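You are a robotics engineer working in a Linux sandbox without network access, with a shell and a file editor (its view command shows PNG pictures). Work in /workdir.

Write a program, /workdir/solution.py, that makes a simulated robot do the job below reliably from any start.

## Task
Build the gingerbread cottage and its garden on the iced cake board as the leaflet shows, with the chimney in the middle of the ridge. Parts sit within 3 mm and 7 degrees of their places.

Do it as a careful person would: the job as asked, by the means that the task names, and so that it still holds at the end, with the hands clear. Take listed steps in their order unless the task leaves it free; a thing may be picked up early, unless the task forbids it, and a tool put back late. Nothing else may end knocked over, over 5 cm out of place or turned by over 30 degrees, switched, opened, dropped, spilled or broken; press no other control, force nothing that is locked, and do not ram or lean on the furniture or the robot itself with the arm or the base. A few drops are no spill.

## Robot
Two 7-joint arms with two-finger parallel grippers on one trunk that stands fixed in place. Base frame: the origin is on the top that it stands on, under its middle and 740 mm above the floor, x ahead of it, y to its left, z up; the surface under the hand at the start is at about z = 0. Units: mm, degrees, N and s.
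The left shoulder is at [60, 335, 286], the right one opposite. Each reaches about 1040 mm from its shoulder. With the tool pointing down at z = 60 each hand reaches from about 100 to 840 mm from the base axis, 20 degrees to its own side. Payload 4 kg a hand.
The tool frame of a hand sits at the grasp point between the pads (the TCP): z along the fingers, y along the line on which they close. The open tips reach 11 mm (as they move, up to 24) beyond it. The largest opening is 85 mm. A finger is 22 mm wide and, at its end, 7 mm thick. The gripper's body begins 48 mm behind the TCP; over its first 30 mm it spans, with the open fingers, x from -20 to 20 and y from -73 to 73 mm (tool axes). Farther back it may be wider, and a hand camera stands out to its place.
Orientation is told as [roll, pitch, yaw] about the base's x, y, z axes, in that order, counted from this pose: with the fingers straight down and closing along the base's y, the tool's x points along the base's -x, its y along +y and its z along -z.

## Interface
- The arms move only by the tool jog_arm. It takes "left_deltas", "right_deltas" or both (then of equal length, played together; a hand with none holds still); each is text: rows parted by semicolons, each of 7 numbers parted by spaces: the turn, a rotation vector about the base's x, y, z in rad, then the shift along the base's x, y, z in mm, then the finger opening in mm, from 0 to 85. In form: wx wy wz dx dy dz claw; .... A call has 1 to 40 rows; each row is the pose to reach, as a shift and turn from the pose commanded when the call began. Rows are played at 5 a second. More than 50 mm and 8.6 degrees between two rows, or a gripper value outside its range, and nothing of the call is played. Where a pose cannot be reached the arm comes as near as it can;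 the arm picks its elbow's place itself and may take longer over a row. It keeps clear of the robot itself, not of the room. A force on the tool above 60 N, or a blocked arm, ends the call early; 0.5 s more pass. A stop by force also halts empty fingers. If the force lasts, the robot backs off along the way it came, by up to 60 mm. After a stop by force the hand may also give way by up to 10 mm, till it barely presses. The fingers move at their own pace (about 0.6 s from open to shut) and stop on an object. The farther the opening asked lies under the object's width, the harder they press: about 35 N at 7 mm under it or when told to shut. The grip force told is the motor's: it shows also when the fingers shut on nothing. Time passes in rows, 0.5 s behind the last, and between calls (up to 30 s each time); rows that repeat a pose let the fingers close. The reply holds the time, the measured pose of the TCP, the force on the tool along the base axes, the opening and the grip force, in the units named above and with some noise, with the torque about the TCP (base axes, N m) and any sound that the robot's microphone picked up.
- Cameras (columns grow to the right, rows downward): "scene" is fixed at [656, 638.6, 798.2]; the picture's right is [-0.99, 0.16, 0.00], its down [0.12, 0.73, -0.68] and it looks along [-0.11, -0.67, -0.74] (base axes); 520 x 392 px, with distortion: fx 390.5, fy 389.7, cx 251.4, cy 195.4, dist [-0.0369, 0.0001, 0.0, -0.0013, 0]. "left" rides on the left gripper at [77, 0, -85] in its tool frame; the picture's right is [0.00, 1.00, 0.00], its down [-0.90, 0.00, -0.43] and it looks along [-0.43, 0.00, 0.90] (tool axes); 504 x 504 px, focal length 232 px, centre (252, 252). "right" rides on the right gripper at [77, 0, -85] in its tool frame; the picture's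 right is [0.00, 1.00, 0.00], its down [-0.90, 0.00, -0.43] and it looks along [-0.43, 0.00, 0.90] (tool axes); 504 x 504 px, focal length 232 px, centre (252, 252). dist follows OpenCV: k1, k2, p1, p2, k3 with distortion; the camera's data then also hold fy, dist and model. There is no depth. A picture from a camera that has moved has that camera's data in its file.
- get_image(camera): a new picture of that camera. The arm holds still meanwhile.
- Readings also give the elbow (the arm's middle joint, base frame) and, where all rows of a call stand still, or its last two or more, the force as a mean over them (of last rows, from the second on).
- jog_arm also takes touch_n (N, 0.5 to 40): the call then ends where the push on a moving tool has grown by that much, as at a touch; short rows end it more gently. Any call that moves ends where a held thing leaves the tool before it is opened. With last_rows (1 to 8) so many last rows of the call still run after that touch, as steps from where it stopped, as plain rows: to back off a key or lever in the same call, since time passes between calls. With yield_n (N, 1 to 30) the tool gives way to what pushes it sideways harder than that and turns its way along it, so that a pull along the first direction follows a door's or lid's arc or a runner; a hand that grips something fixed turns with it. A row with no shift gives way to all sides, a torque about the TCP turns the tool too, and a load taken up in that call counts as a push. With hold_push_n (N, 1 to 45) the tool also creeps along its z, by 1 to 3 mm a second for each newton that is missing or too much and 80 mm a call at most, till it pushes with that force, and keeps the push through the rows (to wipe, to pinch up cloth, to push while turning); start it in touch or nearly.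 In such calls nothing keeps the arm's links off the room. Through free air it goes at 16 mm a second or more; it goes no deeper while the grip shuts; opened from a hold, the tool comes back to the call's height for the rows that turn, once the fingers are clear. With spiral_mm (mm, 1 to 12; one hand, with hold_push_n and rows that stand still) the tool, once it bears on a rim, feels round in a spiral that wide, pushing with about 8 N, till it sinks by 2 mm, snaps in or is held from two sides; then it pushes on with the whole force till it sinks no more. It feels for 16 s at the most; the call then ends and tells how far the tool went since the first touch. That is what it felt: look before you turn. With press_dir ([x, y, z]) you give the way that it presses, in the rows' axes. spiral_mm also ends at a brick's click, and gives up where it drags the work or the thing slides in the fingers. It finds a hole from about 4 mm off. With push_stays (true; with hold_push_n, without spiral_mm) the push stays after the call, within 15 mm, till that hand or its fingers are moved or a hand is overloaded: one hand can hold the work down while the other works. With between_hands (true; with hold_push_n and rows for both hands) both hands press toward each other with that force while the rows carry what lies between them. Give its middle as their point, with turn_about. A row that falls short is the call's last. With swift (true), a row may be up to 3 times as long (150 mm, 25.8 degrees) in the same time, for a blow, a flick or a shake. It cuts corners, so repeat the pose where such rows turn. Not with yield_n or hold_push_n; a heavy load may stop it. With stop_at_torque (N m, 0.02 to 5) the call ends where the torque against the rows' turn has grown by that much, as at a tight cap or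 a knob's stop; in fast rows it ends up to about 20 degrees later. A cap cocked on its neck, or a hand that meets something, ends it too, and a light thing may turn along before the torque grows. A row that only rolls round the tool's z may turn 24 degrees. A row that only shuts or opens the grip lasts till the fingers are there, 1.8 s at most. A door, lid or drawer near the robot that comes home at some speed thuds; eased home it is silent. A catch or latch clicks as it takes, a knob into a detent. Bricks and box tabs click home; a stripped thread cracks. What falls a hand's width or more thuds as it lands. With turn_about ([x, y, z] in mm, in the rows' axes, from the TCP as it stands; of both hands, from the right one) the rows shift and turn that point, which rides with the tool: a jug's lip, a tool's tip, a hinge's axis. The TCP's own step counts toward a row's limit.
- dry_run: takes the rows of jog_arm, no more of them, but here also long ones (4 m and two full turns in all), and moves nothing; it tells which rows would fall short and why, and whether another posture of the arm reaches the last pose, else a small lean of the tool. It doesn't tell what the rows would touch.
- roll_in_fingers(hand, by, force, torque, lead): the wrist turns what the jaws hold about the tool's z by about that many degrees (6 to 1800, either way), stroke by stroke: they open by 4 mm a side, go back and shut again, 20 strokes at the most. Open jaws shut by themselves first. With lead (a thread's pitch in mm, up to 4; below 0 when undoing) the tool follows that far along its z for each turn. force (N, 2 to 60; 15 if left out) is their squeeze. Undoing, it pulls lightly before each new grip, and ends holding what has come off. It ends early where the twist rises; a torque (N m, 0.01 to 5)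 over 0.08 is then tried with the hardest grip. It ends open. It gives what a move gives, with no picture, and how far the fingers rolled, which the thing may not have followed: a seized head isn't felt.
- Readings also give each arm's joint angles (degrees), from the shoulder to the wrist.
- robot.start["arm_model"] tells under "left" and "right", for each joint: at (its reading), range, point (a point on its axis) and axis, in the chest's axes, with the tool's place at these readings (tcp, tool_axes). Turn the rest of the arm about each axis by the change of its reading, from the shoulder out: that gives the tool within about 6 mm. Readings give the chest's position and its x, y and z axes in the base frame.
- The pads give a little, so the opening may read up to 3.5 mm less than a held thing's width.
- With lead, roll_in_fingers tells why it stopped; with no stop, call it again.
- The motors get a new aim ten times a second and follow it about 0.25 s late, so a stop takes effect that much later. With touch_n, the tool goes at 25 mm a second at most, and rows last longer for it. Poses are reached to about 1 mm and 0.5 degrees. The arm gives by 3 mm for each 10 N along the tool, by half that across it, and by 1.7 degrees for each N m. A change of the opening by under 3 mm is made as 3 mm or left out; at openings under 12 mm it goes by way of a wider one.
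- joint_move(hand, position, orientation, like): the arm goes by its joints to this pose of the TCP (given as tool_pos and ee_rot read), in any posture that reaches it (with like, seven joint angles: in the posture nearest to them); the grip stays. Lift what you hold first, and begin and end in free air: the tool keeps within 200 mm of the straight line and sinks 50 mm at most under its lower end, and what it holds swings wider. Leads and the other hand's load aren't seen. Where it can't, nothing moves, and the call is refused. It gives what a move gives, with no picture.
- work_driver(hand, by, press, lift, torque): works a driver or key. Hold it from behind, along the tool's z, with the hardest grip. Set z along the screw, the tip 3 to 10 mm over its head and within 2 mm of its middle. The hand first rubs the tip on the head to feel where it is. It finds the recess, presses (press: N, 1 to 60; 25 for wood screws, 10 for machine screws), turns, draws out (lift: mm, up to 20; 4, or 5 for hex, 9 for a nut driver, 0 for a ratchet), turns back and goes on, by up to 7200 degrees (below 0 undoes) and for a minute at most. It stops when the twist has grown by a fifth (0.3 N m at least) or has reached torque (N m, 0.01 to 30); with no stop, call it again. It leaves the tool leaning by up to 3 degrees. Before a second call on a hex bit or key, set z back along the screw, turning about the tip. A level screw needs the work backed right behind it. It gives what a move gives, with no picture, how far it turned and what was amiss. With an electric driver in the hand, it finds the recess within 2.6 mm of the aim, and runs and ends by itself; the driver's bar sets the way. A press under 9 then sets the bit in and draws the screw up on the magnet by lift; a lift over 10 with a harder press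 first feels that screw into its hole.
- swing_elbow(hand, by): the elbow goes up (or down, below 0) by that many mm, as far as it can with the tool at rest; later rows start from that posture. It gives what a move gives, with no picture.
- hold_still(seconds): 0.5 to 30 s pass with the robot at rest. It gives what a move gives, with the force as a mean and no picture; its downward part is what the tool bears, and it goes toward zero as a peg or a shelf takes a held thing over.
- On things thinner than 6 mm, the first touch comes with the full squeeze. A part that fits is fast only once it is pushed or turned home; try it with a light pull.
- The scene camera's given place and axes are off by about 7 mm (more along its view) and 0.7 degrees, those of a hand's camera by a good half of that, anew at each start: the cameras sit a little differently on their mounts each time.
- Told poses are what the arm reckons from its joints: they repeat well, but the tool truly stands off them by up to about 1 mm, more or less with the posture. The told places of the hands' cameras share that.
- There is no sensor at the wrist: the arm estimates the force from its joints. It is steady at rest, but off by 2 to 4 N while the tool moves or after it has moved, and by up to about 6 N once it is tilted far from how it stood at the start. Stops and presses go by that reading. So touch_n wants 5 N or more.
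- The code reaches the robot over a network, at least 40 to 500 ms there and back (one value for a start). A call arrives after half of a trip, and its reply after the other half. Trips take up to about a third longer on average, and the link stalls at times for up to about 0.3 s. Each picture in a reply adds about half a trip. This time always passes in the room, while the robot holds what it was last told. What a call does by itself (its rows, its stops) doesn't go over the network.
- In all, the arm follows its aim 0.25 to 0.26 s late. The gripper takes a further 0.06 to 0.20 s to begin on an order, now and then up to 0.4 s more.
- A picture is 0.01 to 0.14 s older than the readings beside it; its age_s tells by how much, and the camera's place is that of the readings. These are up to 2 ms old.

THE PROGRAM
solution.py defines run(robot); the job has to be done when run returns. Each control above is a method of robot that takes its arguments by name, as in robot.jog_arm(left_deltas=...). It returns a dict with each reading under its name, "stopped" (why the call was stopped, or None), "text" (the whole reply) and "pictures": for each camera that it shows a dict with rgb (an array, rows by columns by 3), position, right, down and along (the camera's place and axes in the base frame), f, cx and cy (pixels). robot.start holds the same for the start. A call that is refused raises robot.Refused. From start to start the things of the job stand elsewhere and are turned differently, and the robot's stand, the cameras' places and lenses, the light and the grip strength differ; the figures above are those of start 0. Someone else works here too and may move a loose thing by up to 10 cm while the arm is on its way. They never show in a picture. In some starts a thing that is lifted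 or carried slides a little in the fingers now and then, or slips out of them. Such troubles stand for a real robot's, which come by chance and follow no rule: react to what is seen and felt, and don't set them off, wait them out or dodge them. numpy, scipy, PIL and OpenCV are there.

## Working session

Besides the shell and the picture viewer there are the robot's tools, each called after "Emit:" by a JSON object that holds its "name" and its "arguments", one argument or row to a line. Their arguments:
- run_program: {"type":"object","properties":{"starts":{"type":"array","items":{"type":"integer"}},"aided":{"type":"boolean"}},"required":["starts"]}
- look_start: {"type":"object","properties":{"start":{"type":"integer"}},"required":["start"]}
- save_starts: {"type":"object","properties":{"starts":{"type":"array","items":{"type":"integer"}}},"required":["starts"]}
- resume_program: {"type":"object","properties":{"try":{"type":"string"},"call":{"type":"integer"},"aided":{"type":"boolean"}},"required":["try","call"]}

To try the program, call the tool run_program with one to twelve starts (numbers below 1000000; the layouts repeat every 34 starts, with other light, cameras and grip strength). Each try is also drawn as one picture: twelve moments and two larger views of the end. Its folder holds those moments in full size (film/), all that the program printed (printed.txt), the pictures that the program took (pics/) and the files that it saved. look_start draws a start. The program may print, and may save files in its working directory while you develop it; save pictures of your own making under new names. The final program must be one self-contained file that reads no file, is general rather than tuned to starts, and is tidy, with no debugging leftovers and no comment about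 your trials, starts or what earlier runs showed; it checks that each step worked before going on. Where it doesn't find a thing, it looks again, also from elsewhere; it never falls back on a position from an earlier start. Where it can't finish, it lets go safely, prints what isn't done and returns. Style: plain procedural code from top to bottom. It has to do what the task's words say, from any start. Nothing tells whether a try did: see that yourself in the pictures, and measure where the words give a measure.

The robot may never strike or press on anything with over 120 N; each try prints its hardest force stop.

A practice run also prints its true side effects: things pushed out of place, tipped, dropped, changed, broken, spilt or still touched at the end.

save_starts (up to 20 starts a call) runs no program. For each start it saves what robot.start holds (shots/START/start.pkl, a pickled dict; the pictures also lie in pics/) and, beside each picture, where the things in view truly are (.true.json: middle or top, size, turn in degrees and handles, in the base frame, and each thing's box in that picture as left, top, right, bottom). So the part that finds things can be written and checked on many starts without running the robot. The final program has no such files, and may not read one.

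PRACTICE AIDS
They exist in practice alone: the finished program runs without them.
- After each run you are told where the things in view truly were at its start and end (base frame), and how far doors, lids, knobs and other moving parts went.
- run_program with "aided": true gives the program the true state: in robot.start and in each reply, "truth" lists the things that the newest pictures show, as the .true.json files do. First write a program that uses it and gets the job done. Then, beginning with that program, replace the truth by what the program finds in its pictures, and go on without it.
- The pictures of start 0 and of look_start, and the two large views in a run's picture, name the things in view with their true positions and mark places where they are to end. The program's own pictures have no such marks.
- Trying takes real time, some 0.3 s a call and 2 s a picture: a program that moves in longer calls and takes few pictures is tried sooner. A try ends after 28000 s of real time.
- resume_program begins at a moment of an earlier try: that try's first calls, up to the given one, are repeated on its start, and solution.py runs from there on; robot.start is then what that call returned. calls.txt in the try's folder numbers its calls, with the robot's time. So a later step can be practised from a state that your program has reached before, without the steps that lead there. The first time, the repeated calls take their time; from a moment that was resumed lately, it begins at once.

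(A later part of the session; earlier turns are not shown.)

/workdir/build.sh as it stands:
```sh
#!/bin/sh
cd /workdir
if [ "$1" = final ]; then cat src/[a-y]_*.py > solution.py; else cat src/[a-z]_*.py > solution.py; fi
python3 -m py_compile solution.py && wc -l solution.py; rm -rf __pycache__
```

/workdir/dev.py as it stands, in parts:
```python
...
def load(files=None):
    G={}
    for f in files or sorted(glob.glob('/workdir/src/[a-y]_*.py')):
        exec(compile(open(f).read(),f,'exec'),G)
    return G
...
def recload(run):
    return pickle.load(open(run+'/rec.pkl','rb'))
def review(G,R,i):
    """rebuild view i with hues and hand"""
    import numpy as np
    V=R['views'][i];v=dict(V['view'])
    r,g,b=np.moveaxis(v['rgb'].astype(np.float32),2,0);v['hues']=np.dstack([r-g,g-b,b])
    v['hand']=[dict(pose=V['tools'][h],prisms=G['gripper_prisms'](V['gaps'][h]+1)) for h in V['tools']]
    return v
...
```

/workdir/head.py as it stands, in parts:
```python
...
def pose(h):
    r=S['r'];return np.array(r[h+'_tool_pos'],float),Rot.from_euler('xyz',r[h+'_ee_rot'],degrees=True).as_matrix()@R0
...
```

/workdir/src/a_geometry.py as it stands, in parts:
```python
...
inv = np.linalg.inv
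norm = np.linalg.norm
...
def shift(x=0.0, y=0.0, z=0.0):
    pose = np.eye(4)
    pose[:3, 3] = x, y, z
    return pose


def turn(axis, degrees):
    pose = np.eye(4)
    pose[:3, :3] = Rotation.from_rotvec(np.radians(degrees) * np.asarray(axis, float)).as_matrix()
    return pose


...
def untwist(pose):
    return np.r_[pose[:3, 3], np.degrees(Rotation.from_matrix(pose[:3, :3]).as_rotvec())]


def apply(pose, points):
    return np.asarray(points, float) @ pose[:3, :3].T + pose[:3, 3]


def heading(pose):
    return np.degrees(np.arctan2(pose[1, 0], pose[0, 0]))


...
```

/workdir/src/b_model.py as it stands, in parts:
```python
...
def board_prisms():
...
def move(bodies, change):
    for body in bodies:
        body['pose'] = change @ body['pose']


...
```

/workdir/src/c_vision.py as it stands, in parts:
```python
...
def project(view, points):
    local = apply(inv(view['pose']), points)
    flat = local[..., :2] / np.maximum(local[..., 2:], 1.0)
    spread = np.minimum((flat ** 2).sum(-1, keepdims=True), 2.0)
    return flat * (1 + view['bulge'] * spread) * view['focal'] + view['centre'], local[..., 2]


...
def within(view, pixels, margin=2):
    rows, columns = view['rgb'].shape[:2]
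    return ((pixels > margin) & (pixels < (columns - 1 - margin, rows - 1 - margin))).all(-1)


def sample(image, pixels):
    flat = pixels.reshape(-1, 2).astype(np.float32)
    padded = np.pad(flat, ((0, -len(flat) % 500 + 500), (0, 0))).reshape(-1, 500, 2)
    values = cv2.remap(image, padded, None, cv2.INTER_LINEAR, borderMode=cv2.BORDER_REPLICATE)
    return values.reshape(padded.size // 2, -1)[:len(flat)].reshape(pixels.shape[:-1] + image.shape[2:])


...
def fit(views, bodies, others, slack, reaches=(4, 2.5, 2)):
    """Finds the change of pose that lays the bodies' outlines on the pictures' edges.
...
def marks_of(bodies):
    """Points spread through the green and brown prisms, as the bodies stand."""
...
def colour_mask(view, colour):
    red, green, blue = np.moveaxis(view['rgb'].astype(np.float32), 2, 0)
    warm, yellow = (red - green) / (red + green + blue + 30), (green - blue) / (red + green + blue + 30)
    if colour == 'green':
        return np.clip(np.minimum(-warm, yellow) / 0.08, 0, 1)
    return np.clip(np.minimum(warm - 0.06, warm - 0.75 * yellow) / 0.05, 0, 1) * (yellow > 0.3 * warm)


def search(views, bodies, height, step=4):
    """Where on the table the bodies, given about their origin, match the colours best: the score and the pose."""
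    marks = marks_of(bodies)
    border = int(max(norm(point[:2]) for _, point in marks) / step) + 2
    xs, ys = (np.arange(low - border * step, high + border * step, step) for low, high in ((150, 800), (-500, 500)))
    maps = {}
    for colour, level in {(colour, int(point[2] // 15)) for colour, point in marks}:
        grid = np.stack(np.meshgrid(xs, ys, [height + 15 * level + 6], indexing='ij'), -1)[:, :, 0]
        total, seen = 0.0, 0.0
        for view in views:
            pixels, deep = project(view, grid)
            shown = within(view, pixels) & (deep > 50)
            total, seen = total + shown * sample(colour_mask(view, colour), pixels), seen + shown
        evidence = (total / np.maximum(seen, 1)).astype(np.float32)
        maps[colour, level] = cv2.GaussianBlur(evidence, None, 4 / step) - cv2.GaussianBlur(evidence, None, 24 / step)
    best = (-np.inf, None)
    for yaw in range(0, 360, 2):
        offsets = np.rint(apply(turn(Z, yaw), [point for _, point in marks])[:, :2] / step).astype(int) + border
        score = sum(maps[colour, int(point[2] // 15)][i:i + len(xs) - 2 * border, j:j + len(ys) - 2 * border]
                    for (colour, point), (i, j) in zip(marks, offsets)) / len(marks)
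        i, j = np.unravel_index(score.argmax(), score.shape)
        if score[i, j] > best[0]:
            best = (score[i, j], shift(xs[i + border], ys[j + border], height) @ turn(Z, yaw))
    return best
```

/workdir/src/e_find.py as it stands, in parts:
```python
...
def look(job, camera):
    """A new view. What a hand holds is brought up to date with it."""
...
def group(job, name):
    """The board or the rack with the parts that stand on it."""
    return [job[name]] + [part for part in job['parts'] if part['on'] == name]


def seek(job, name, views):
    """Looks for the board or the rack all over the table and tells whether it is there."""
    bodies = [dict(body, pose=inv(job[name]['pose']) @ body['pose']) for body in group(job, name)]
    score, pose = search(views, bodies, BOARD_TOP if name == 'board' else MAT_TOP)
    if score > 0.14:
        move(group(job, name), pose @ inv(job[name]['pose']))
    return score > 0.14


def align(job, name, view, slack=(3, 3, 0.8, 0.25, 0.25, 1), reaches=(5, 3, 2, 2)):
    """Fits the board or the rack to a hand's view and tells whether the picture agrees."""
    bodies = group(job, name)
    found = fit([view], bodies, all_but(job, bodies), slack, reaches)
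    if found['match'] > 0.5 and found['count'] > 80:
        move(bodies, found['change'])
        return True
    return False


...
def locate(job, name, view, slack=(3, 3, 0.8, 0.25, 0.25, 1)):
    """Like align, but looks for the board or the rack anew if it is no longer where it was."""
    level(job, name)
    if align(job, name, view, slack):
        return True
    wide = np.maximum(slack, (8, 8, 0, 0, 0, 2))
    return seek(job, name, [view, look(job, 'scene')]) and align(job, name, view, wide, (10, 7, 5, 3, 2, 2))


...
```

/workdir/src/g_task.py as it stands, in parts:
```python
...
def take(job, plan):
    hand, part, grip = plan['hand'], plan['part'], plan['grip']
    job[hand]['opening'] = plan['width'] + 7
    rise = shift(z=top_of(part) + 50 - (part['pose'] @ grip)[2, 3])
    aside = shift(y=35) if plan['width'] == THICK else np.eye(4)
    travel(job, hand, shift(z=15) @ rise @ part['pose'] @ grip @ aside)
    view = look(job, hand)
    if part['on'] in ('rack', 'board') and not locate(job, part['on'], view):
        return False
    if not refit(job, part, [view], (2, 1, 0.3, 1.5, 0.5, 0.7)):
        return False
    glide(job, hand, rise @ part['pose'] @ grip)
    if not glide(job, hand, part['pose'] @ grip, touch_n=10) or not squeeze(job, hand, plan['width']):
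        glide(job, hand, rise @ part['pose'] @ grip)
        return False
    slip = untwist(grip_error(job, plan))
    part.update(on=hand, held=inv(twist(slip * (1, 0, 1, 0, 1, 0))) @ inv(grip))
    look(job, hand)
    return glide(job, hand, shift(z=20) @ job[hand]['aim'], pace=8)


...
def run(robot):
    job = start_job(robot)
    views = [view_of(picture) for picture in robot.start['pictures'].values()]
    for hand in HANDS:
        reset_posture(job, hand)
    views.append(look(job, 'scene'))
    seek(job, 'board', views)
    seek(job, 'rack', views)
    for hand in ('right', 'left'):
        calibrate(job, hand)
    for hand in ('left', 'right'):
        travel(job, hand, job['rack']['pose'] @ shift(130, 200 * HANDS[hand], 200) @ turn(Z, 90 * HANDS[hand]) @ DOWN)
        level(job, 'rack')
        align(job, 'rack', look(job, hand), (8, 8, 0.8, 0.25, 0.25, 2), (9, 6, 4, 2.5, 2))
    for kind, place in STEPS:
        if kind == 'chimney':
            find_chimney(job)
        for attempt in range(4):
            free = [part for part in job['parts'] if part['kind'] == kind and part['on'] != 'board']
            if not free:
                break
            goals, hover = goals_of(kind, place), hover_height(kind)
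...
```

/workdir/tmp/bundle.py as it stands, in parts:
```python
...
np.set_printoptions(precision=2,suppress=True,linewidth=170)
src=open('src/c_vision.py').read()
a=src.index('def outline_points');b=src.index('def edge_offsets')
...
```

View /workdir/tmp/a.png

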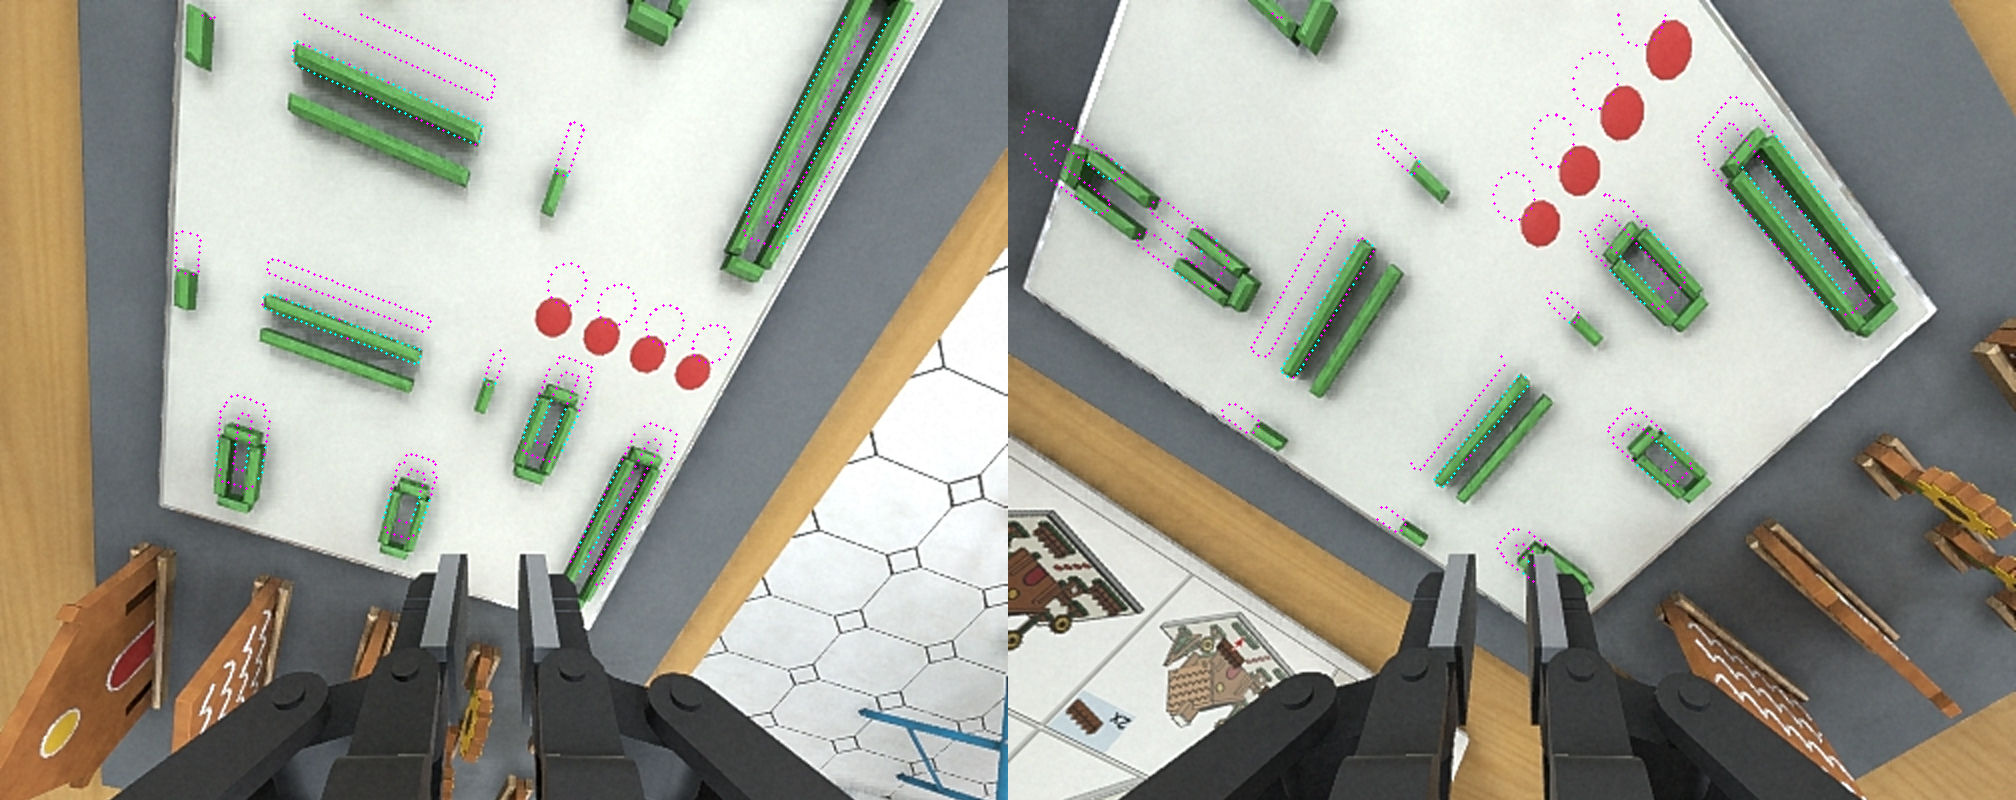

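```bash
cd /workdir && python3 - <<'EOF'
import re
s=open('src/c_vision.py').read()
a=s.index('def search(')
s=s[:a]+'''def search(views, bodies, middle, spans, yaws, step=4):
    """Where round a point the bodies, given about their origin, match the colours best: the score and the pose."""
    marks = marks_of(bodies)
    border = int(max(norm(point[:2]) for _, point in marks) / step) + 2
    xs, ys = (mid + step * np.arange(-(span // step) - border, span // step + border + 1) for mid, span in zip(middle, spans))
    maps = {}
    for colour, level in {(colour, int(point[2] // 15)) for colour, point in marks}:
        grid = np.stack(np.meshgrid(xs, ys, [middle[2] + 15 * level + 6], indexing='ij'), -1)[:, :, 0]
        total, seen = 0.0, 0.0
        for view in views:
            pixels, deep = project(view, grid)
            shown = within(view, pixels) & (deep > 50)
            total, seen = total + shown * sample(colour_mask(view, colour), pixels), seen + shown
        evidence = (total / np.maximum(seen, 1)).astype(np.float32)
        maps[colour, level] = cv2.GaussianBlur(evidence, None, 4 / step) - cv2.GaussianBlur(evidence, None, 24 / step)
    best = (-np.inf, None)
    for yaw in yaws:
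        offsets = np.rint(apply(turn(Z, yaw), [point for _, point in marks])[:, :2] / step).astype(int) + border
        score = sum(maps[colour, int(point[2] // 15)][i:i + len(xs) - 2 * border, j:j + len(ys) - 2 * border]
                    for (colour, point), (i, j) in zip(marks, offsets)) / len(marks)
        i, j = np.unravel_index(score.argmax(), score.shape)
        if score[i, j] > best[0]:
            best = (score[i, j], shift(xs[i + border], ys[j + border], middle[2]) @ turn(Z, yaw))
    return best
'''
open('src/c_vision.py','w').write(s)
EOF
cat > tmp/t1.py <<'EOF'
import sys;sys.path.insert(0,'/workdir')
from dev import *
G=load();globals().update(G);R=recload('runs/011_start2')
np.set_printoptions(precision=2,suppress=True)
b=[dict(pose=np.eye(4),prisms=board_prisms())]
for i in range(0,9):
    v=review(G,R,i);t=time.time()
    s,p=search([v],b,(510,-44,23),(40,40),np.arange(82,99,1),2)
    f=fit([v],[dict(b[0],pose=p)],[],(6,6,4,1,1,2),(6,4,3,2,2))
    print(i,R['views'][i]['cam'],round(s,2),p[:2,3],heading(p),f['match'],f['count'],untwist(f['change']@p),round(time.time()-t,2))
EOF
python3 tmp/t1.py
```

```text
0 scene 0.49 [510. -44.] 89.99999999999999 0.7843137254901961 153 [508.99 -47.26  21.1    0.14  -0.94  90.71] 0.07
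1 right 0.37 [502. -62.] 89.99999999999999 0.8517316017316018 924 [502.4  -60.79  26.64   0.34   0.18  90.18] 0.14
2 scene 0.49 [510. -44.] 89.99999999999999 0.7647058823529411 153 [509.05 -47.11  21.33   0.14  -0.87  90.7 ] 0.06
3 right 0.34 [508. -58.] 89.99999999999999 0.8900709219858156 846 [506.91 -58.54  26.08   0.25   0.08  90.19] 0.11
4 scene 0.49 [510. -44.] 89.99999999999999 0.7647058823529411 153 [508.99 -47.14  21.16   0.18  -0.91  90.72] 0.06
5 right 0.42 [510. -60.] 89.99999999999999 0.9691629955947136 908 [510.78 -60.87  26.34  -0.11  -0.38  90.19] 0.13
6 scene 0.47 [510. -44.] 89.99999999999999 0.7718120805369127 149 [508.83 -46.9   21.47   0.25  -0.84  90.64] 0.07
7 right 0.41 [510. -66.] 89.99999999999999 0.8871508379888268 895 [509.96 -66.1   26.25  -0.11   0.34  90.11] 0.11
8 scene 0.47 [510. -44.] 89.99999999999999 0.7808219178082192 146 [508.93 -47.03  21.35   0.36  -0.8   90.64] 0.06
```

```bash
cd /workdir && python3 - <<'EOF'
s=open('src/e_find.py').read()
a=s.index('def seek(');b=s.index('def align(')
s=s[:a]+'''def seek(job, name, views, span=None):
    """Looks for the board or the rack all over the table, or within a span of its last place."""
    last = job[name]['pose']
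    bodies = [dict(body, pose=inv(last) @ body['pose']) for body in group(job, name)]
    if span:
        score, pose = search(views, bodies, last[:3, 3], (span, span), heading(last) + np.arange(-span // 4, span // 4 + 1), 2)
    else:
        score, pose = search(views, bodies, (475, 0, last[2, 3]), (325, 500), range(0, 360, 2), 4)
    if score > 0.14:
        move(group(job, name), pose @ inv(last))
    return score > 0.14


'''+s[b:]
s=s.replace("""    return seek(job, name, [view, look(job, 'scene')]) and align(job, name, view, wide, (10, 7, 5, 3, 2, 2))""",
"""    return seek(job, name, [view], 120) and align(job, name, view, wide, (7, 5, 3, 2, 2))""")
s=s.replace("found['match'] > 0.5 and found['count'] > 80","found['match'] > 0.55 and found['count'] > 80")
open('src/e_find.py','w').write(s)
s=open('src/g_task.py').read()
s=s.replace("""    seek(job, 'board', views)
    seek(job, 'rack', views)
""","""    for name in ('board', 'rack'):
        level(job, name)
        seek(job, name, views)
""")
s=s.replace("""        level(job, 'rack')
        align(job, 'rack', look(job, hand), (8, 8, 0.8, 0.25, 0.25, 2), (9, 6, 4, 2.5, 2))""","""        view = look(job, hand)
        seek(job, 'rack', [view], 30)
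        locate(job, 'rack', view)""")
open('src/g_task.py','w').write(s)
s=open('src/c_vision.py').read()
s=s.replace("spans, yaws, step=4)","spans, yaws, step)")
open('src/c_vision.py','w').write(s)
EOF
./build.sh
```

```text
979 solution.py
```

Emit:
{"name": "run_program", "arguments": {
  "starts": [2],
  "aided": true
}}

```text
start 2: the program ran to its end; ended at 598 s after 315 calls; force stops 0; side effects: none; picture: runs/012_start2/film.png
truly, at the start (base frame, mm): iced cake board middle [507.0, -63.0, 20.0], turned 91.0 degrees; gingerbread side wall middle [514.0, -308.0, 38.0], turned 91.0 degrees; gingerbread side wall middle [509.0, 182.0, 38.0], turned 91.0 degrees; gingerbread door gable middle [384.0, -309.0, 66.0], turned 91.0 degrees; gingerbread window gable middle [379.0, 181.0, 66.0], turned 91.0 degrees; gingerbread roof slab middle [449.0, -309.0, 53.0], turned 91.0 degrees; gingerbread roof slab middle [444.0, 181.0, 53.0], turned 91.0 degrees; gingerbread lower tree half middle [574.0, 153.0, 42.0], turned 91.0 degrees; gingerbread upper tree half middle [573.0, 248.0, 52.0], turned 91.0 degrees; gingerbread tall sunflower middle [580.0, -407.0, 56.0], turned 91.0 degrees; gingerbread short sunflower middle [580.0, -337.0, 41.0], turned 91.0 degrees; gingerbread short sunflower middle [579.0, -267.0, 41.0], turned 91.0 degrees; gingerbread cat middle [645.0, -381.0, 36.0], turned 91.0 degrees; gingerbread fence middle [644.0, -286.0, 25.0], turned 91.0 degrees; gingerbread fence middle [639.0, 164.0, 25.0], turned 91.0 degrees; gingerbread chimney middle [660.0, 314.0, 29.0], turned 145.0 degrees
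truly, at the end (base frame, mm): iced cake board middle [507.0, -63.0, 20.0], turned 91.0 degrees; gingerbread side wall middle [463.0, -104.0, 52.0], turned 1.0 degrees; gingerbread side wall middle [462.0, -24.0, 52.0], turned -179.0 degrees; gingerbread door gable middle [506.0, -64.0, 80.0], turned 91.0 degrees; gingerbread window gable middle [418.0, -65.0, 80.0], turned 91.0 degrees; gingerbread roof slab middle [462.0, -31.0, 108.0], turned -179.0 degrees; gingerbread roof slab middle [462.0, -99.0, 108.0], turned 1.0 degrees; gingerbread lower tree half middle [445.0, 45.0, 56.0], turned -89.0 degrees; gingerbread upper tree half middle [445.0, 45.0, 66.0], turned -179.0 degrees; gingerbread tall sunflower middle [428.0, -175.0, 70.0], turned 91.0 degrees; gingerbread short sunflower middle [508.0, -174.0, 55.0], turned 91.0 degrees; gingerbread short sunflower middle [535.0, 50.0, 55.0], turned 91.0 degrees; gingerbread cat middle [558.0, -109.0, 50.0], turned 91.0 degrees; gingerbread fence middle [603.0, 24.0, 39.0], turned -89.0 degrees; gingerbread fence middle [639.0, 164.0, 25.0], turned 91.0 degrees; gingerbread chimney middle [461.0, -65.0, 155.0], turned 91.0 degrees
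```

```bash
cd /workdir && cut -c1-190 runs/012_start2/log.txt
```

```text
3   SEARCH 0.28 [511. -48.] 90
3   SEARCH 0.28 [383. -56.] 0
5   fit 0 v [1] board m 0.39 n 908 [ 0.76  8.74  4.8  -0.34 -0.61  0.03] 
5   SEARCH 0.37 [503. -62.] 90
5   fit 1 v [1] board m 0.88 n 925 [ 1.24  0.56  3.72  0.3  -0.08  0.2 ] 
5   fit 2 v [1] board m 0.88 n 924 [ 0.    0.   -0.02  0.01 -0.01  0.  ] 
7   fit 3 v [2] board m 0.90 n 830 [ 2.09 -4.55  3.01  0.18 -0.14 -0.01] 
7   fit 4 v [2] board m 0.90 n 831 [-0.    0.    0.01  0.01  0.01  0.  ] 
9   fit 5 v [3] board m 0.97 n 892 [-2.17 -3.84  3.27 -0.27 -0.13 -0.02] 
9   fit 6 v [3] board m 0.97 n 892 [ 0.    0.    0.03 -0.01 -0.    0.  ] 
11   fit 7 v [4] board m 0.89 n 811 [-5.28  0.84  3.1   0.12  0.36 -0.06] 
11   fit 8 v [4] board m 0.89 n 812 [-0.   -0.    0.01  0.01 -0.    0.  ] 
11 CALIB right [ 2.5   0.88  4.13 -0.15  0.3  -0.29]
15   fit 9 v [5] board m 0.86 n 969 [ 1.48 -1.66  2.63  0.37 -0.08  0.46] 
15   fit 10 v [5] board m 0.86 n 969 [ 0.   -0.    0.03  0.02 -0.01 -0.  ] 
17   fit 11 v [6] board m 0.87 n 866 [ 0.19  1.73  2.38  0.35  0.17 -0.01] 
17   fit 12 v [6] board m 0.87 n 865 [ 0.   -0.01  0.01  0.03 -0.01 -0.  ] 
19   fit 13 v [7] board m 0.96 n 883 [-1.7   0.52  2.26 -0.23  0.34  0.03] 
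19   fit 14 v [7] board m 0.96 n 883 [ 0.    0.   -0.01 -0.02  0.   -0.  ] 
21   fit 15 v [8] board m 0.91 n 803 [-0.77 -1.49  2.56 -0.16 -0.19 -0.02] 
21   fit 16 v [8] board m 0.91 n 803 [ 0.    0.    0.01  0.    0.01 -0.  ] 
21 CALIB left [ 1.52 -2.41  1.54 -0.04 -0.39  0.1 ]
23   SEARCH 0.19 [379. -64.] 0
23   fit 17 v [9] rack m 0.94 n 376 [ 3.51 -0.4  -0.2  -0.12 -0.    0.79] 
27   SEARCH 0.19 [380.51 -62.4 ] 1
27   fit 18 v [10] rack m 0.96 n 394 [ 0.53 -1.01 -0.11  0.08  0.21 -0.22] 
27 PLAN wall ('right', 'board', 'tilt 0 w 7.0 cost 1') t 78.2 real 69
29   fit 19 v [11] rack m 0.92 n 418 [ 0.16 -0.72  0.11  0.11  0.17 -0.  ] 
29   fit 20 v [11] wall m 1.00 n 44 [-0.16 -0.01  0.    0.12 -0.09 -0.05] true-est [ 0.1 -0.2  0.7] yaw 0 tilt 0
32   fingers 6.5 7.3 3.8
33   view 12 held wall true-est [-1.2 -1.4  0.6] yaw 0 tilt 0 F 3.8
34  TAKE True
36   view 13 held wall true-est [-0.3 -0.6  0.4] yaw 0 tilt 1 F 3.6
36   fit 21 v [13] board m 0.88 n 844 [-0.72  0.87 -0.13  0.06 -0.06 -0.2 ] 
36   fit 22 v [13] wall m 0.91 n 64 [-0.71 -0.69  0.    0.33 -0.16 -0.15] true-est [0.4 0.2 0.4] yaw 0 tilt 1
39   view 14 held wall true-est [ 0.4 -0.4  0. ] yaw 0 tilt 1 F 3.1
39   fit 23 v [14] wall m 0.93 n 54 [-0.38 -0.01 -0.14 -0.26 -0.04 -0.07] true-est [ 0.8 -0.5  0.2] yaw 1 tilt 1
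41  PUT True
43   fit 24 v [15] board m 0.81 n 957 [ 0.47 -0.01 -0.18  0.16  0.03 -0.01] 
43   fit 25 v [15] wall m 1.00 n 75 [ 0.44  0.44 -0.19  0.46  0.11  0.03] true-est [ 0.7 -0.2  0.2] yaw 0 tilt 0
43  INSPECT True off [ 0.44  0.44 -0.19  0.46  0.11  0.03]
43 PLAN wall ('left', 'board', 'tilt 0 w 7.0 cost 4') t 103.6 real 100
47   fit 26 v [16] rack m 0.93 n 549 [ 1.44  0.3  -0.06 -0.18 -0.    0.25] 
47   fit 27 v [16] wall m 0.98 n 47 [ 0.03  0.06 -0.   -0.18  0.03 -0.1 ] true-est [-1.2 -0.   0.8] yaw 0 tilt 0
50   fingers 6.5 7.3 4.9
51   view 17 held wall true-est [-2.1  1.5  0.8] yaw 0 tilt 1 F 4.9
52  TAKE True
54   view 18 held wall true-est [-0.7  1.   1.3] yaw -0 tilt 1 F 4.2
54   fit 28 v [18] board m 0.76 n 940 [ 0.1  -0.68 -0.42 -0.07  0.06  0.2 ] 
54   fit 29 v [18] wall m 0.92 n 88 [-0.67  0.58 -0.19 -0.38 -0.1  -0.1 ] true-est [0.  0.2 1.5] yaw -0 tilt 1
57   view 19 held wall true-est [-0.7  1.   0.7] yaw 0 tilt 1 F 4.5
57   fit 30 v [19] wall m 0.91 n 65 [-0.09  0.02 -0.11  0.32 -0.11 -0.08] true-est [-0.6  1.2  0.8] yaw 0 tilt 1
59  PUT True
61   fit 31 v [20] board m 0.77 n 1107 [ 0.16  0.17 -0.43 -0.02  0.11 -0.01] 
61   fit 32 v [20] wall m 1.00 n 79 [ 0.81 -0.34 -0.25 -0.45  0.06 -0.  ] true-est [0.4 0.2 0.8] yaw 0 tilt 0
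61  INSPECT True off [ 0.81 -0.34 -0.25 -0.45  0.06 -0.  ]
61 PLAN door gable ('right', 'board', 'tilt 0 w 7.0 cost 6') t 136.8 real 140
65   fit 33 v [21] rack m 0.92 n 373 [-0.65  0.04 -0.47  0.07 -0.13 -0.32] 
65   fit 34 v [21] door gable m 0.98 n 53 [ 0.    0.01 -0.01 -0.04  0.   -0.  ] true-est [-0.2 -0.   0.8] yaw 1 tilt 0
68   fingers 6.5 7.3 4.6
69   view 22 held door gable true-est [-0.4  0.1  0.6] yaw -0 tilt 0 F 4.6
70  TAKE True
72   view 23 held door gable true-est [0.1 1.1 0.5] yaw 0 tilt 0 F 4.5
72   fit 35 v [23] board m 0.88 n 822 [-0.92  0.11 -0.07  0.05  0.3  -0.25] 
72   fit 36 v [23] door gable m 1.00 n 54 [ 0.13  0.57 -0.08 -0.2   0.05 -0.15] true-est [-0.1  0.3  0.5] yaw 0 tilt 0
75   view 24 held door gable true-est [-0.2  0.   1. ] yaw 0 tilt 1 F 4.4
75   fit 37 v [24] door gable m 1.00 n 65 [ 0.07  0.23 -0.13  0.17  0.09 -0.07] true-est [-0.4 -0.1  1.1] yaw 1 tilt 1
77  PUT True
79   fit 38 v [25] board m 0.82 n 837 [-0.24 -0.21 -0.11  0.04  0.23  0.01] 
79   fit 39 v [25] door gable m 0.88 n 69 [-0.09 -0.39 -0.4  -0.3   0.03  0.05] true-est [0.4 0.1 0.5] yaw 0 tilt 0
79  INSPECT True off [-0.09 -0.39 -0.4  -0.3   0.03  0.05]
79 PLAN window gable ('left', 'board', 'tilt 0 w 7.0 cost 5') t 174.3 real 182
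83   fit 40 v [26] rack m 0.81 n 410 [ 1.01 -0.22 -0.23 -0.22 -0.29  0.33] 
83   fit 41 v [26] window gable m 0.96 n 55 [-0.11  0.02 -0.02  0.05  0.03 -0.17] true-est [-0.1  0.2  1.2] yaw 0 tilt 0
86   fingers 6.5 7.3 0.1
88   fingers 6.45 7.3 0.2
90   fingers 6.4 6.7 2.6
91   view 27 held window gable true-est [-1.   0.9  1.3] yaw 0 tilt 0 F 2.6
92  TAKE True
94   view 28 held window gable true-est [-1.1  0.8  1.7] yaw 0 tilt 0 F 2.6
94   fit 42 v [28] board m 0.70 n 782 [ 1.   -0.1  -0.58 -0.03  0.09  0.23] 
94   fit 43 v [28] window gable m 0.98 n 56 [-0.27  0.45  0.17 -0.24 -0.11  0.01] true-est [-0.8  0.1  1.5] yaw 0 tilt 0
97   view 29 held window gable true-est [-0.6  0.7  1.7] yaw 0 tilt 0 F 3.1
97   fit 44 v [29] window gable m 0.92 n 64 [-0.15  0.09 -0.07  0.12  0.02 -0.09] true-est [-0.5  0.8  1.7] yaw 0 tilt 0
99  PUT True
101   fit 45 v [30] board m 0.71 n 742 [ 0.11 -0.14 -0.71  0.06  0.1  -0.05] 
101   fit 46 v [30] window gable m 0.92 n 62 [ 0.29 -0.18 -0.3  -0.1   0.18 -0.17] true-est [-0.1  0.3  0.9] yaw 0 tilt 0
101  INSPECT True off [ 0.29 -0.18 -0.3  -0.1   0.18 -0.17]
101 PLAN roof slab ('left', 'board', 'tilt 0 w 7.0 cost 2') t 215.5 real 231
103   fit 47 v [31] rack m 0.82 n 579 [-0.86  0.42 -0.18  0.01  0.16 -0.13] 
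103   fit 48 v [31] roof slab m 0.98 n 48 [-0.09 -0.07  0.    0.03 -0.09 -0.04] true-est [-1.   0.4  0.3] yaw 0 tilt 0
106   fingers 6.5 7.3 4.0
107   view 32 held roof slab true-est [-1.1 -0.5  0.4] yaw 0 tilt 0 F 4.0
108  TAKE True
110   view 33 held roof slab true-est [-1.  -2.  -0.4] yaw 0 tilt 33 F 3.7
110   fit 49 v [33] board m 0.76 n 840 [ 0.17  0.2  -0.27  0.26  0.19  0.11] 
110   fit 50 v [33] roof slab m 0.92 n 63 [-0.1  -0.69 -0.16  0.05  0.01 -0.12] true-est [-0.9 -1.3 -0.3] yaw 0 tilt 33
113   view 34 held roof slab true-est [-1.  -3.1  0.5] yaw 0 tilt 38 F 6.2
113   fit 51 v [34] roof slab m 0.60 n 72 [-0.18  0.19  0.11 -0.15  0.03 -0.16] true-est [-0.8 -3.4  0.4] yaw 0 tilt 38
117  PUT True
119   fit 52 v [35] board m 0.77 n 717 [-0.36 -0.25 -0.18  0.2   0.1   0.15] 
119   fit 53 v [35] roof slab m 0.30 n 92 [-1.04  0.15  0.   -0.36 -0.28 -0.33] true-est [-0.7 -1.   7.5] yaw 0 tilt 45
119  INSPECT False off [ 0.  0.  0.  0. -0. -0.]
119 PLAN roof slab ('right', 'board', 'tilt 0 w 7.0 cost 11') t 250.4 real 282
123   fit 54 v [36] rack m 0.96 n 574 [-0.52  0.08 -0.37 -0.06 -0.04 -0.21] 
123   fit 55 v [36] roof slab m 1.00 n 44 [ 0.01  0.01 -0.   -0.12  0.04  0.05] true-est [-1.1 -0.4  0. ] yaw 0 tilt 0
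126   fingers 6.5 6.7 4.8
127   view 37 held roof slab true-est [-1.3  1.  -0.1] yaw 0 tilt 0 F 4.8
128  TAKE True
130   view 38 held roof slab true-est [-0.7  0.8  0.1] yaw -0 tilt 25 F 4.5
130   fit 56 v [38] board m 0.67 n 909 [-0.28  1.34  0.03 -0.2  -0.13 -0.36] 
130   fit 57 v [38] roof slab m 0.84 n 61 [ 0.1   0.71 -0.26 -0.08  0.12 -0.16] true-est [-0.9  0.1  0.3] yaw 0 tilt 25
133   view 39 held roof slab true-est [-1.2  0.2  0.5] yaw 0 tilt 25 F 4.2
133   fit 58 v [39] roof slab m 0.90 n 62 [-0.09  0.25 -0.26  0.14  0.1   0.06] true-est [-1.2  0.   0.7] yaw 0 tilt 25
134   fingers 16.38 16.8 0.0
137  PUT True
139   fit 59 v [40] board m 0.86 n 837 [ 0.19 -0.37  0.03 -0.15 -0.29 -0.02] 
139   fit 60 v [40] roof slab m 0.92 n 38 [-0.55  0.67 -0.25  0.15 -0.01 -0.11] true-est [-0.8  0.5  0.9] yaw 0 tilt 45
139  INSPECT True off [-0.55  0.66 -0.25  0.15 -0.01 -0.11]
148 PLAN chimney ('left', 'board', 'tilt 0 w 24 cost 2') t 312.0 real 357
150   fit 61 v [45] chimney m 1.00 n 68 [-0.33 -0.66 -0.03  0.37  0.13 -0.  ] true-est [0.3 0.8 0. ] yaw 0 tilt 0
153   fingers 23.7 23.5 0.2
155   fingers 23.4 23.5 0.1
157   fingers 23.1 23.5 0.2
159   fingers 22.8 23.5 2.0
161   fingers 22.5 23.5 3.1
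162   view 46 held chimney true-est [-0.6  1.4  0. ] yaw -0 tilt 0 F 3.1
163  TAKE True
165   view 47 held chimney true-est [-0.7  0.9 -0.4] yaw 0 tilt 1 F 3.3
165   fit 62 v [47] board m 0.80 n 683 [-0.38 -0.24  0.33 -0.17 -0.24  0.36] 
165   fit 63 v [47] chimney m 0.96 n 28 [-0.16  0.   -1.39  0.01  0.61  0.  ] true-est [-0.8  0.9  1. ] yaw 0 tilt 1
168   view 48 held chimney true-est [-1.2  0.8  1.4] yaw 0 tilt 1 F 3.5
168   fit 64 v [48] chimney m 0.96 n 28 [ 0.18  0.   -0.6  -0.03  0.47  0.01] true-est [-1.6  0.8  2. ] yaw 0 tilt 1
170  PUT True
172   fit 65 v [49] board m 0.87 n 605 [ 0.06 -0.49  0.07 -0.31 -0.16 -0.04] 
172   fit 66 v [49] chimney m 0.96 n 46 [ 0.31  0.03 -0.95  0.44  0.39  0.14] true-est [-1.4  0.4  1.7] yaw -0 tilt 0
172  INSPECT True off [ 0.31  0.02 -0.95  0.44  0.39  0.14]
172 PLAN lower tree half ('left', 'board', 'tilt 0 w 7.0 cost 2') t 347.4 real 406
174   fit 67 v [50] rack m 0.88 n 536 [ 0.39 -0.41 -0.26 -0.11 -0.04  0.3 ] 
174   fit 68 v [50] lower tree half m 1.00 n 29 [-0.09  0.02 -0.01 -0.08 -0.05  0.07] true-est [-0.7 -0.   0.5] yaw 0 tilt 0
177   fingers 6.5 6.7 1.4
179   fingers 6.45 6.7 3.3
180   view 51 held lower tree half true-est [-1.7  0.3  0.8] yaw 0 tilt 1 F 3.3
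181  TAKE True
183   view 52 held lower tree half true-est [-0.9  0.2  0.9] yaw 0 tilt 0 F 3.5
183   fit 69 v [52] board m 0.75 n 402 [ 0.88 -0.32 -0.47 -0.08 -0.2  -0.19] 
183   fit 70 v [52] lower tree half m 1.00 n 30 [-0.66  0.58 -0.24 -0.37 -0.03 -0.02] true-est [-0.2 -0.6  1.1] yaw 0 tilt 0
186   view 53 held lower tree half true-est [-0.  -0.6  1.3] yaw 0 tilt 1 F 3.3
186   fit 71 v [53] lower tree half m 0.90 n 31 [-0.02  0.22  0.01  0.06 -0.01 -0.03] true-est [-0.  -0.8  1.3] yaw 0 tilt 1
188  PUT True
190   fit 72 v [54] board m 0.79 n 427 [ 0.14  0.11 -0.32  0.1  -0.21 -0.05] 
190   fit 73 v [54] lower tree half m 0.97 n 36 [-0.39 -0.34 -0.12 -0.19 -0.25  0.1 ] true-est [ 0.7 -0.7 -0.1] yaw 0 tilt 0
190  INSPECT True off [-0.39 -0.34 -0.12 -0.19 -0.25  0.1 ]
190 PLAN upper tree half ('left', 'board', 'tilt 0 w 7.0 cost 15') t 379.8 real 457
192   fit 74 v [55] rack m 0.89 n 869 [ 0.79 -0.16  0.02 -0.1  -0.15  0.05] 
192   fit 75 v [55] upper tree half m 0.89 n 28 [-0.75  0.15 -0.02 -0.26 -0.19 -0.01] true-est [ 0.1 -0.2  0.1] yaw 0 tilt 0
195   fingers 6.5 7.3 2.8
196   view 56 held upper tree half true-est [-0.7  0.8  0.2] yaw 0 tilt 1 F 2.8
197  TAKE True
199   view 57 held upper tree half true-est [-0.2  1.6  0. ] yaw -0 tilt 1 F 2.8
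199   fit 76 v [57] board m 0.70 n 877 [-0.39 -0.19 -0.62 -0.13 -0.05  0.17] 
199   fit 77 v [57] upper tree half m 0.85 n 33 [-0.07  0.39 -0.04 -0.3   0.   -0.01] true-est [-0.2  1.   0.1] yaw -0 tilt 1
202   view 58 held upper tree half true-est [0.5 1.2 0.3] yaw 0 tilt 0 F 3.1
202   fit 78 v [58] upper tree half m 0.89 n 35 [ 0.15  0.02  0.04  0.08  0.01 -0.01] true-est [0.3 1.3 0.3] yaw 0 tilt 0
204  PUT True
206   fit 79 v [59] board m 0.70 n 1018 [-0.36  0.42  0.64  0.09 -0.43  0.13] 
206   fit 80 v [59] upper tree half m 0.56 n 34 [-1.18 -0.28 -0.41  0.5  -0.41  0.04] true-est [ 1.7 -0.4 -1.2] yaw -0 tilt 0
206  INSPECT True off [-1.18 -0.28 -0.4   0.5  -0.41  0.04]
206 PLAN tall sunflower ('right', 'board', 'tilt 0 w 7.0 cost 5') t 411.8 real 501
210   fit 81 v [60] rack m 0.95 n 342 [-1.09  0.24 -0.23 -0.04 -0.03 -0.26] 
210   fit 82 v [60] tall sunflower m 0.88 n 33 [0.3  0.09 0.01 0.02 0.01 0.06] true-est [-0.5  0.1  0.2] yaw 0 tilt 0
213   fingers 6.5 7.3 3.5
214   view 61 held tall sunflower true-est [-0.6  0.1  0. ] yaw 0 tilt 0 F 3.5
215  TAKE True
217   view 62 held tall sunflower true-est [-0.8  0.3 -0.7] yaw 0 tilt 1 F 3.8
217   fit 83 v [62] board m 0.79 n 416 [-0.21  0.25 -0.53 -0.01  0.19 -0.45] 
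217   fit 84 v [62] tall sunflower m 0.92 n 37 [-0.26  0.78 -0.07 -0.11  0.01 -0.03] true-est [-0.6 -0.6 -0.6] yaw 0 tilt 1
220   view 63 held tall sunflower true-est [-0.3 -0.5  0.1] yaw 0 tilt 1 F 4.2
220   fit 85 v [63] tall sunflower m 1.00 n 21 [-0.08 -0.17  0.05 -0.08 -0.02 -0.  ] true-est [-0.2 -0.4  0.1] yaw 0 tilt 1
222  PUT True
224   fit 86 v [64] board m 0.77 n 431 [-0.1   0.   -1.06 -0.01  0.19  0.13] 
224   fit 87 v [64] tall sunflower m 0.95 n 37 [ 0.4  -0.02  0.31 -0.02  0.27 -0.01] true-est [ 0.2 -0.   0.7] yaw 0 tilt 0
224  INSPECT True off [ 0.4  -0.02  0.31 -0.02  0.27 -0.01]
224 PLAN short sunflower ('right', 'board', 'tilt 0 w 7.0 cost 2') t 447.5 real 550
226   fit 88 v [65] rack m 0.95 n 632 [-0.57  0.27 -0.4  -0.07  0.02  0.05] 
226   fit 89 v [65] short sunflower m 1.00 n 30 [0.04 0.11 0.   0.07 0.04 0.06] true-est [-0.7 -0.9 -0. ] yaw 0 tilt 0
229   fingers 6.5 7.3 0.0
231   fingers 6.45 6.7 0.1
233   fingers 6.4 6.7 2.9
234   view 66 held short sunflower true-est [-0.9  0.6 -0.6] yaw 0 tilt 0 F 2.9
235  TAKE True
237   view 67 held short sunflower true-est [-0.6  0.6 -0.6] yaw 0 tilt 0 F 2.6
237   fit 90 v [67] board m 0.78 n 404 [ 0.68 -0.33 -0.55  0.07  0.11 -0.12] 
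237   fit 91 v [67] short sunflower m 1.00 n 17 [-0.31  0.66 -0.14 -0.19 -0.01 -0.03] true-est [-0.3 -0.2 -0.5] yaw 0 tilt 0
240   view 68 held short sunflower true-est [-0.  -0.2  1.4] yaw -0 tilt 1 F 2.4
240   fit 92 v [68] short sunflower m 0.92 n 12 [ 0.   -0.19  0.01 -0.03  0.    0.  ] true-est [-0.   0.   1.4] yaw -0 tilt 1
242  PUT True
244   fit 93 v [69] board m 0.85 n 447 [-1.03  0.71 -0.41  0.09  0.13  0.1 ] 
244   fit 94 v [69] short sunflower m 0.97 n 31 [ 0.5  -0.08  0.35 -0.23  0.2  -0.08] true-est [ 0.7 -0.4 -0.3] yaw 0 tilt 0
244  INSPECT True off [ 0.5  -0.08  0.35 -0.23  0.2  -0.08]
244 PLAN short sunflower ('right', 'board', 'tilt 0 w 7.0 cost 1') t 476.4 real 597
246   fit 95 v [70] rack m 0.99 n 387 [ 0.19 -0.17  0.3  -0.01  0.11 -0.08] 
246   fit 96 v [70] short sunflower m 1.00 n 30 [ 0.02 -0.14  0.   -0.06  0.    0.11] true-est [-0.2 -0.5 -0.1] yaw 0 tilt 0
249   fingers 6.5 6.7 3.8
250   view 71 held short sunflower true-est [-1.3 -1.  -0.4] yaw 0 tilt 0 F 3.8
251  TAKE True
253   view 72 held short sunflower true-est [-1.4 -0.5 -0.6] yaw 0 tilt 0 F 4.1
253   fit 97 v [72] board m 0.59 n 374 [ 0.63 -0.33  0.18  0.06  0.01 -0.15] 
253   fit 98 v [72] short sunflower m 0.85 n 27 [-0.72 -0.7   0.32  0.2  -0.05 -0.03] true-est [-0.7  0.3 -0.9] yaw 0 tilt 0
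256   view 73 held short sunflower true-est [-0.4  0.5 -0.7] yaw 0 tilt 0 F 4.1
256   fit 99 v [73] short sunflower m 0.77 n 13 [-0.    0.25  0.02  0.06 -0.01  0.  ] true-est [-0.4  0.3 -0.7] yaw 0 tilt 0
258  PUT True
260   fit 100 v [74] board m 0.80 n 425 [ 0.1   0.32 -0.49 -0.01 -0.11  0.28] 
260   fit 101 v [74] short sunflower m 0.97 n 30 [ 0.22 -0.08 -0.03  0.24  0.07 -0.11] true-est [0.  0.  0.1] yaw 0 tilt 0
260  INSPECT True off [ 0.22 -0.08 -0.03  0.24  0.07 -0.11]
260 PLAN cat ('right', 'board', 'tilt 0 w 26 cost 1') t 506.1 real 635
262   fit 102 v [75] rack m 0.94 n 232 [0.12 0.25 0.03 0.01 0.07 0.02] 
262   fit 103 v [75] cat m 1.00 n 29 [-0.03  0.17  0.01 -0.11 -0.02  0.  ] true-est [-0.1 -0.5  0.8] yaw 0 tilt 0
265   fingers 25.7 26.0 0.3
267   fingers 25.4 26.0 0.2
269   fingers 25.1 26.0 2.9
270   view 76 held cat true-est [-1.4  0.5  0.6] yaw 0 tilt 0 F 2.9
271  TAKE True
273   view 77 held cat true-est [-1.1  0.9  0.3] yaw 0 tilt 0 F 2.8
273   fit 104 v [77] board m 0.83 n 690 [-0.31  0.11 -0.51 -0.02 -0.04 -0.18] 
273   fit 105 v [77] cat m 0.93 n 27 [-0.83  0.64  0.75 -0.01 -0.09  0.  ] true-est [-0.2  0.2 -0.4] yaw 0 tilt 0
276   view 78 held cat true-est [ 0.2  0.3 -0.1] yaw 0 tilt 1 F 2.0
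276   fit 106 v [78] cat m 0.80 n 15 [ 0.05 -0.    0.03 -0.01 -0.03  0.  ] true-est [ 0.2  0.3 -0.1] yaw 0 tilt 1
278  PUT True
280   fit 107 v [79] board m 0.90 n 711 [ 0.4  -0.2  -0.3   0.05 -0.09  0.04] 
280   fit 108 v [79] cat m 0.93 n 29 [ 0.93 -0.16 -0.12 -0.22  0.15 -0.  ] true-est [ 0. -1.  1.] yaw 0 tilt 0
280  INSPECT True off [ 0.93 -0.16 -0.12 -0.22  0.15 -0.  ]
280 PLAN fence ('right', 'board', 'tilt 0 w 7.0 cost 6') t 536.5 real 681
282   fit 109 v [80] rack m 0.99 n 292 [-0.69 -0.53  0.29 -0.03  0.17  0.01] 
282   fit 110 v [80] fence m 1.00 n 15 [ 0.08 -0.24 -0.01  0.3   0.03 -0.01] true-est [ 0.3 -0.6  0.4] yaw 0 tilt 0
282  TAKE False
282 PLAN fence ('right', 'board', 'tilt 0 w 7.0 cost 6') t 542.6 real 689
284   fit 111 v [81] rack m 0.99 n 292 [ 0.24  0.08  0.29 -0.03  0.16 -0.03] 
284   fit 112 v [81] fence m 1.00 n 13 [ 0.03 -0.27 -0.01  0.32  0.02 -0.03] true-est [ 0.4 -0.4  0.3] yaw 0 tilt 0
284  TAKE False
284 PLAN fence ('right', 'board', 'tilt 0 w 7.0 cost 6') t 545.4 real 692
286   fit 113 v [82] rack m 0.99 n 291 [-0.02 -0.01  0.32 -0.04  0.18  0.01] 
286   fit 114 v [82] fence m 1.00 n 13 [ 0.05 -0.25 -0.01  0.3   0.02 -0.03] true-est [ 0.3 -0.4  0.3] yaw 0 tilt 0
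286  TAKE False
286 PLAN fence ('right', 'board', 'tilt 0 w 7.0 cost 6') t 548.0 real 696
288   fit 115 v [83] rack m 0.99 n 292 [-0.05 -0.01  0.32 -0.02  0.14  0.01] 
288   fit 116 v [83] fence m 1.00 n 11 [ 0.04 -0.27 -0.01  0.33  0.02 -0.03] true-est [ 0.3 -0.4  0.3] yaw 0 tilt 0
288  TAKE False
288 PLAN fence ('right', 'board', 'tilt 0 w 7.0 cost 6') t 550.7 real 699
290   fit 117 v [84] rack m 0.96 n 709 [ 0.67  0.46 -0.57 -0.09 -0.04 -0.02] 
290   fit 118 v [84] fence m 1.00 n 16 [-0.02  0.12 -0.01 -0.16 -0.03 -0.01] true-est [ 0.  -0.4  0. ] yaw 0 tilt 0
293   fingers 6.5 7.3 0.1
295   fingers 6.45 6.7 1.0
297   fingers 6.4 6.7 3.4
298   view 85 held fence true-est [ 0.1  0.1 -0.4] yaw 0 tilt 0 F 3.4
299  TAKE True
301   view 86 held fence true-est [ 0.3  0.4 -0.5] yaw 0 tilt 0 F 2.8
301   fit 119 v [86] board m 0.77 n 327 [-0.26 -0.16 -0.02  0.04  0.04 -0.02] 
301   fit 120 v [86] fence m 0.83 n 53 [ 0.06  0.99  0.11 -0.18  0.03 -0.01] true-est [ 0.2 -0.6 -0.6] yaw 0 tilt 0
304   view 87 held fence true-est [ 0.3 -0.3 -0. ] yaw 0 tilt 1 F 3.2
304   fit 121 v [87] fence m 0.71 n 34 [ 0.11 -0.15  0.11  0.11  0.06  0.08] true-est [ 0.2 -0.1 -0.1] yaw 0 tilt 1
306  PUT True
308   fit 122 v [88] board m 0.82 n 372 [ 0.19  0.39 -0.32  0.06  0.07  0.16] 
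308   fit 123 v [88] fence m 0.95 n 37 [-0.56  0.13 -0.72  0.18  0.03 -0.1 ] true-est [ 0.3 -0.1  1.2] yaw 0 tilt 0
308  INSPECT True off [-0.56  0.13 -0.71  0.18  0.03 -0.1 ]
312 END real 764
```

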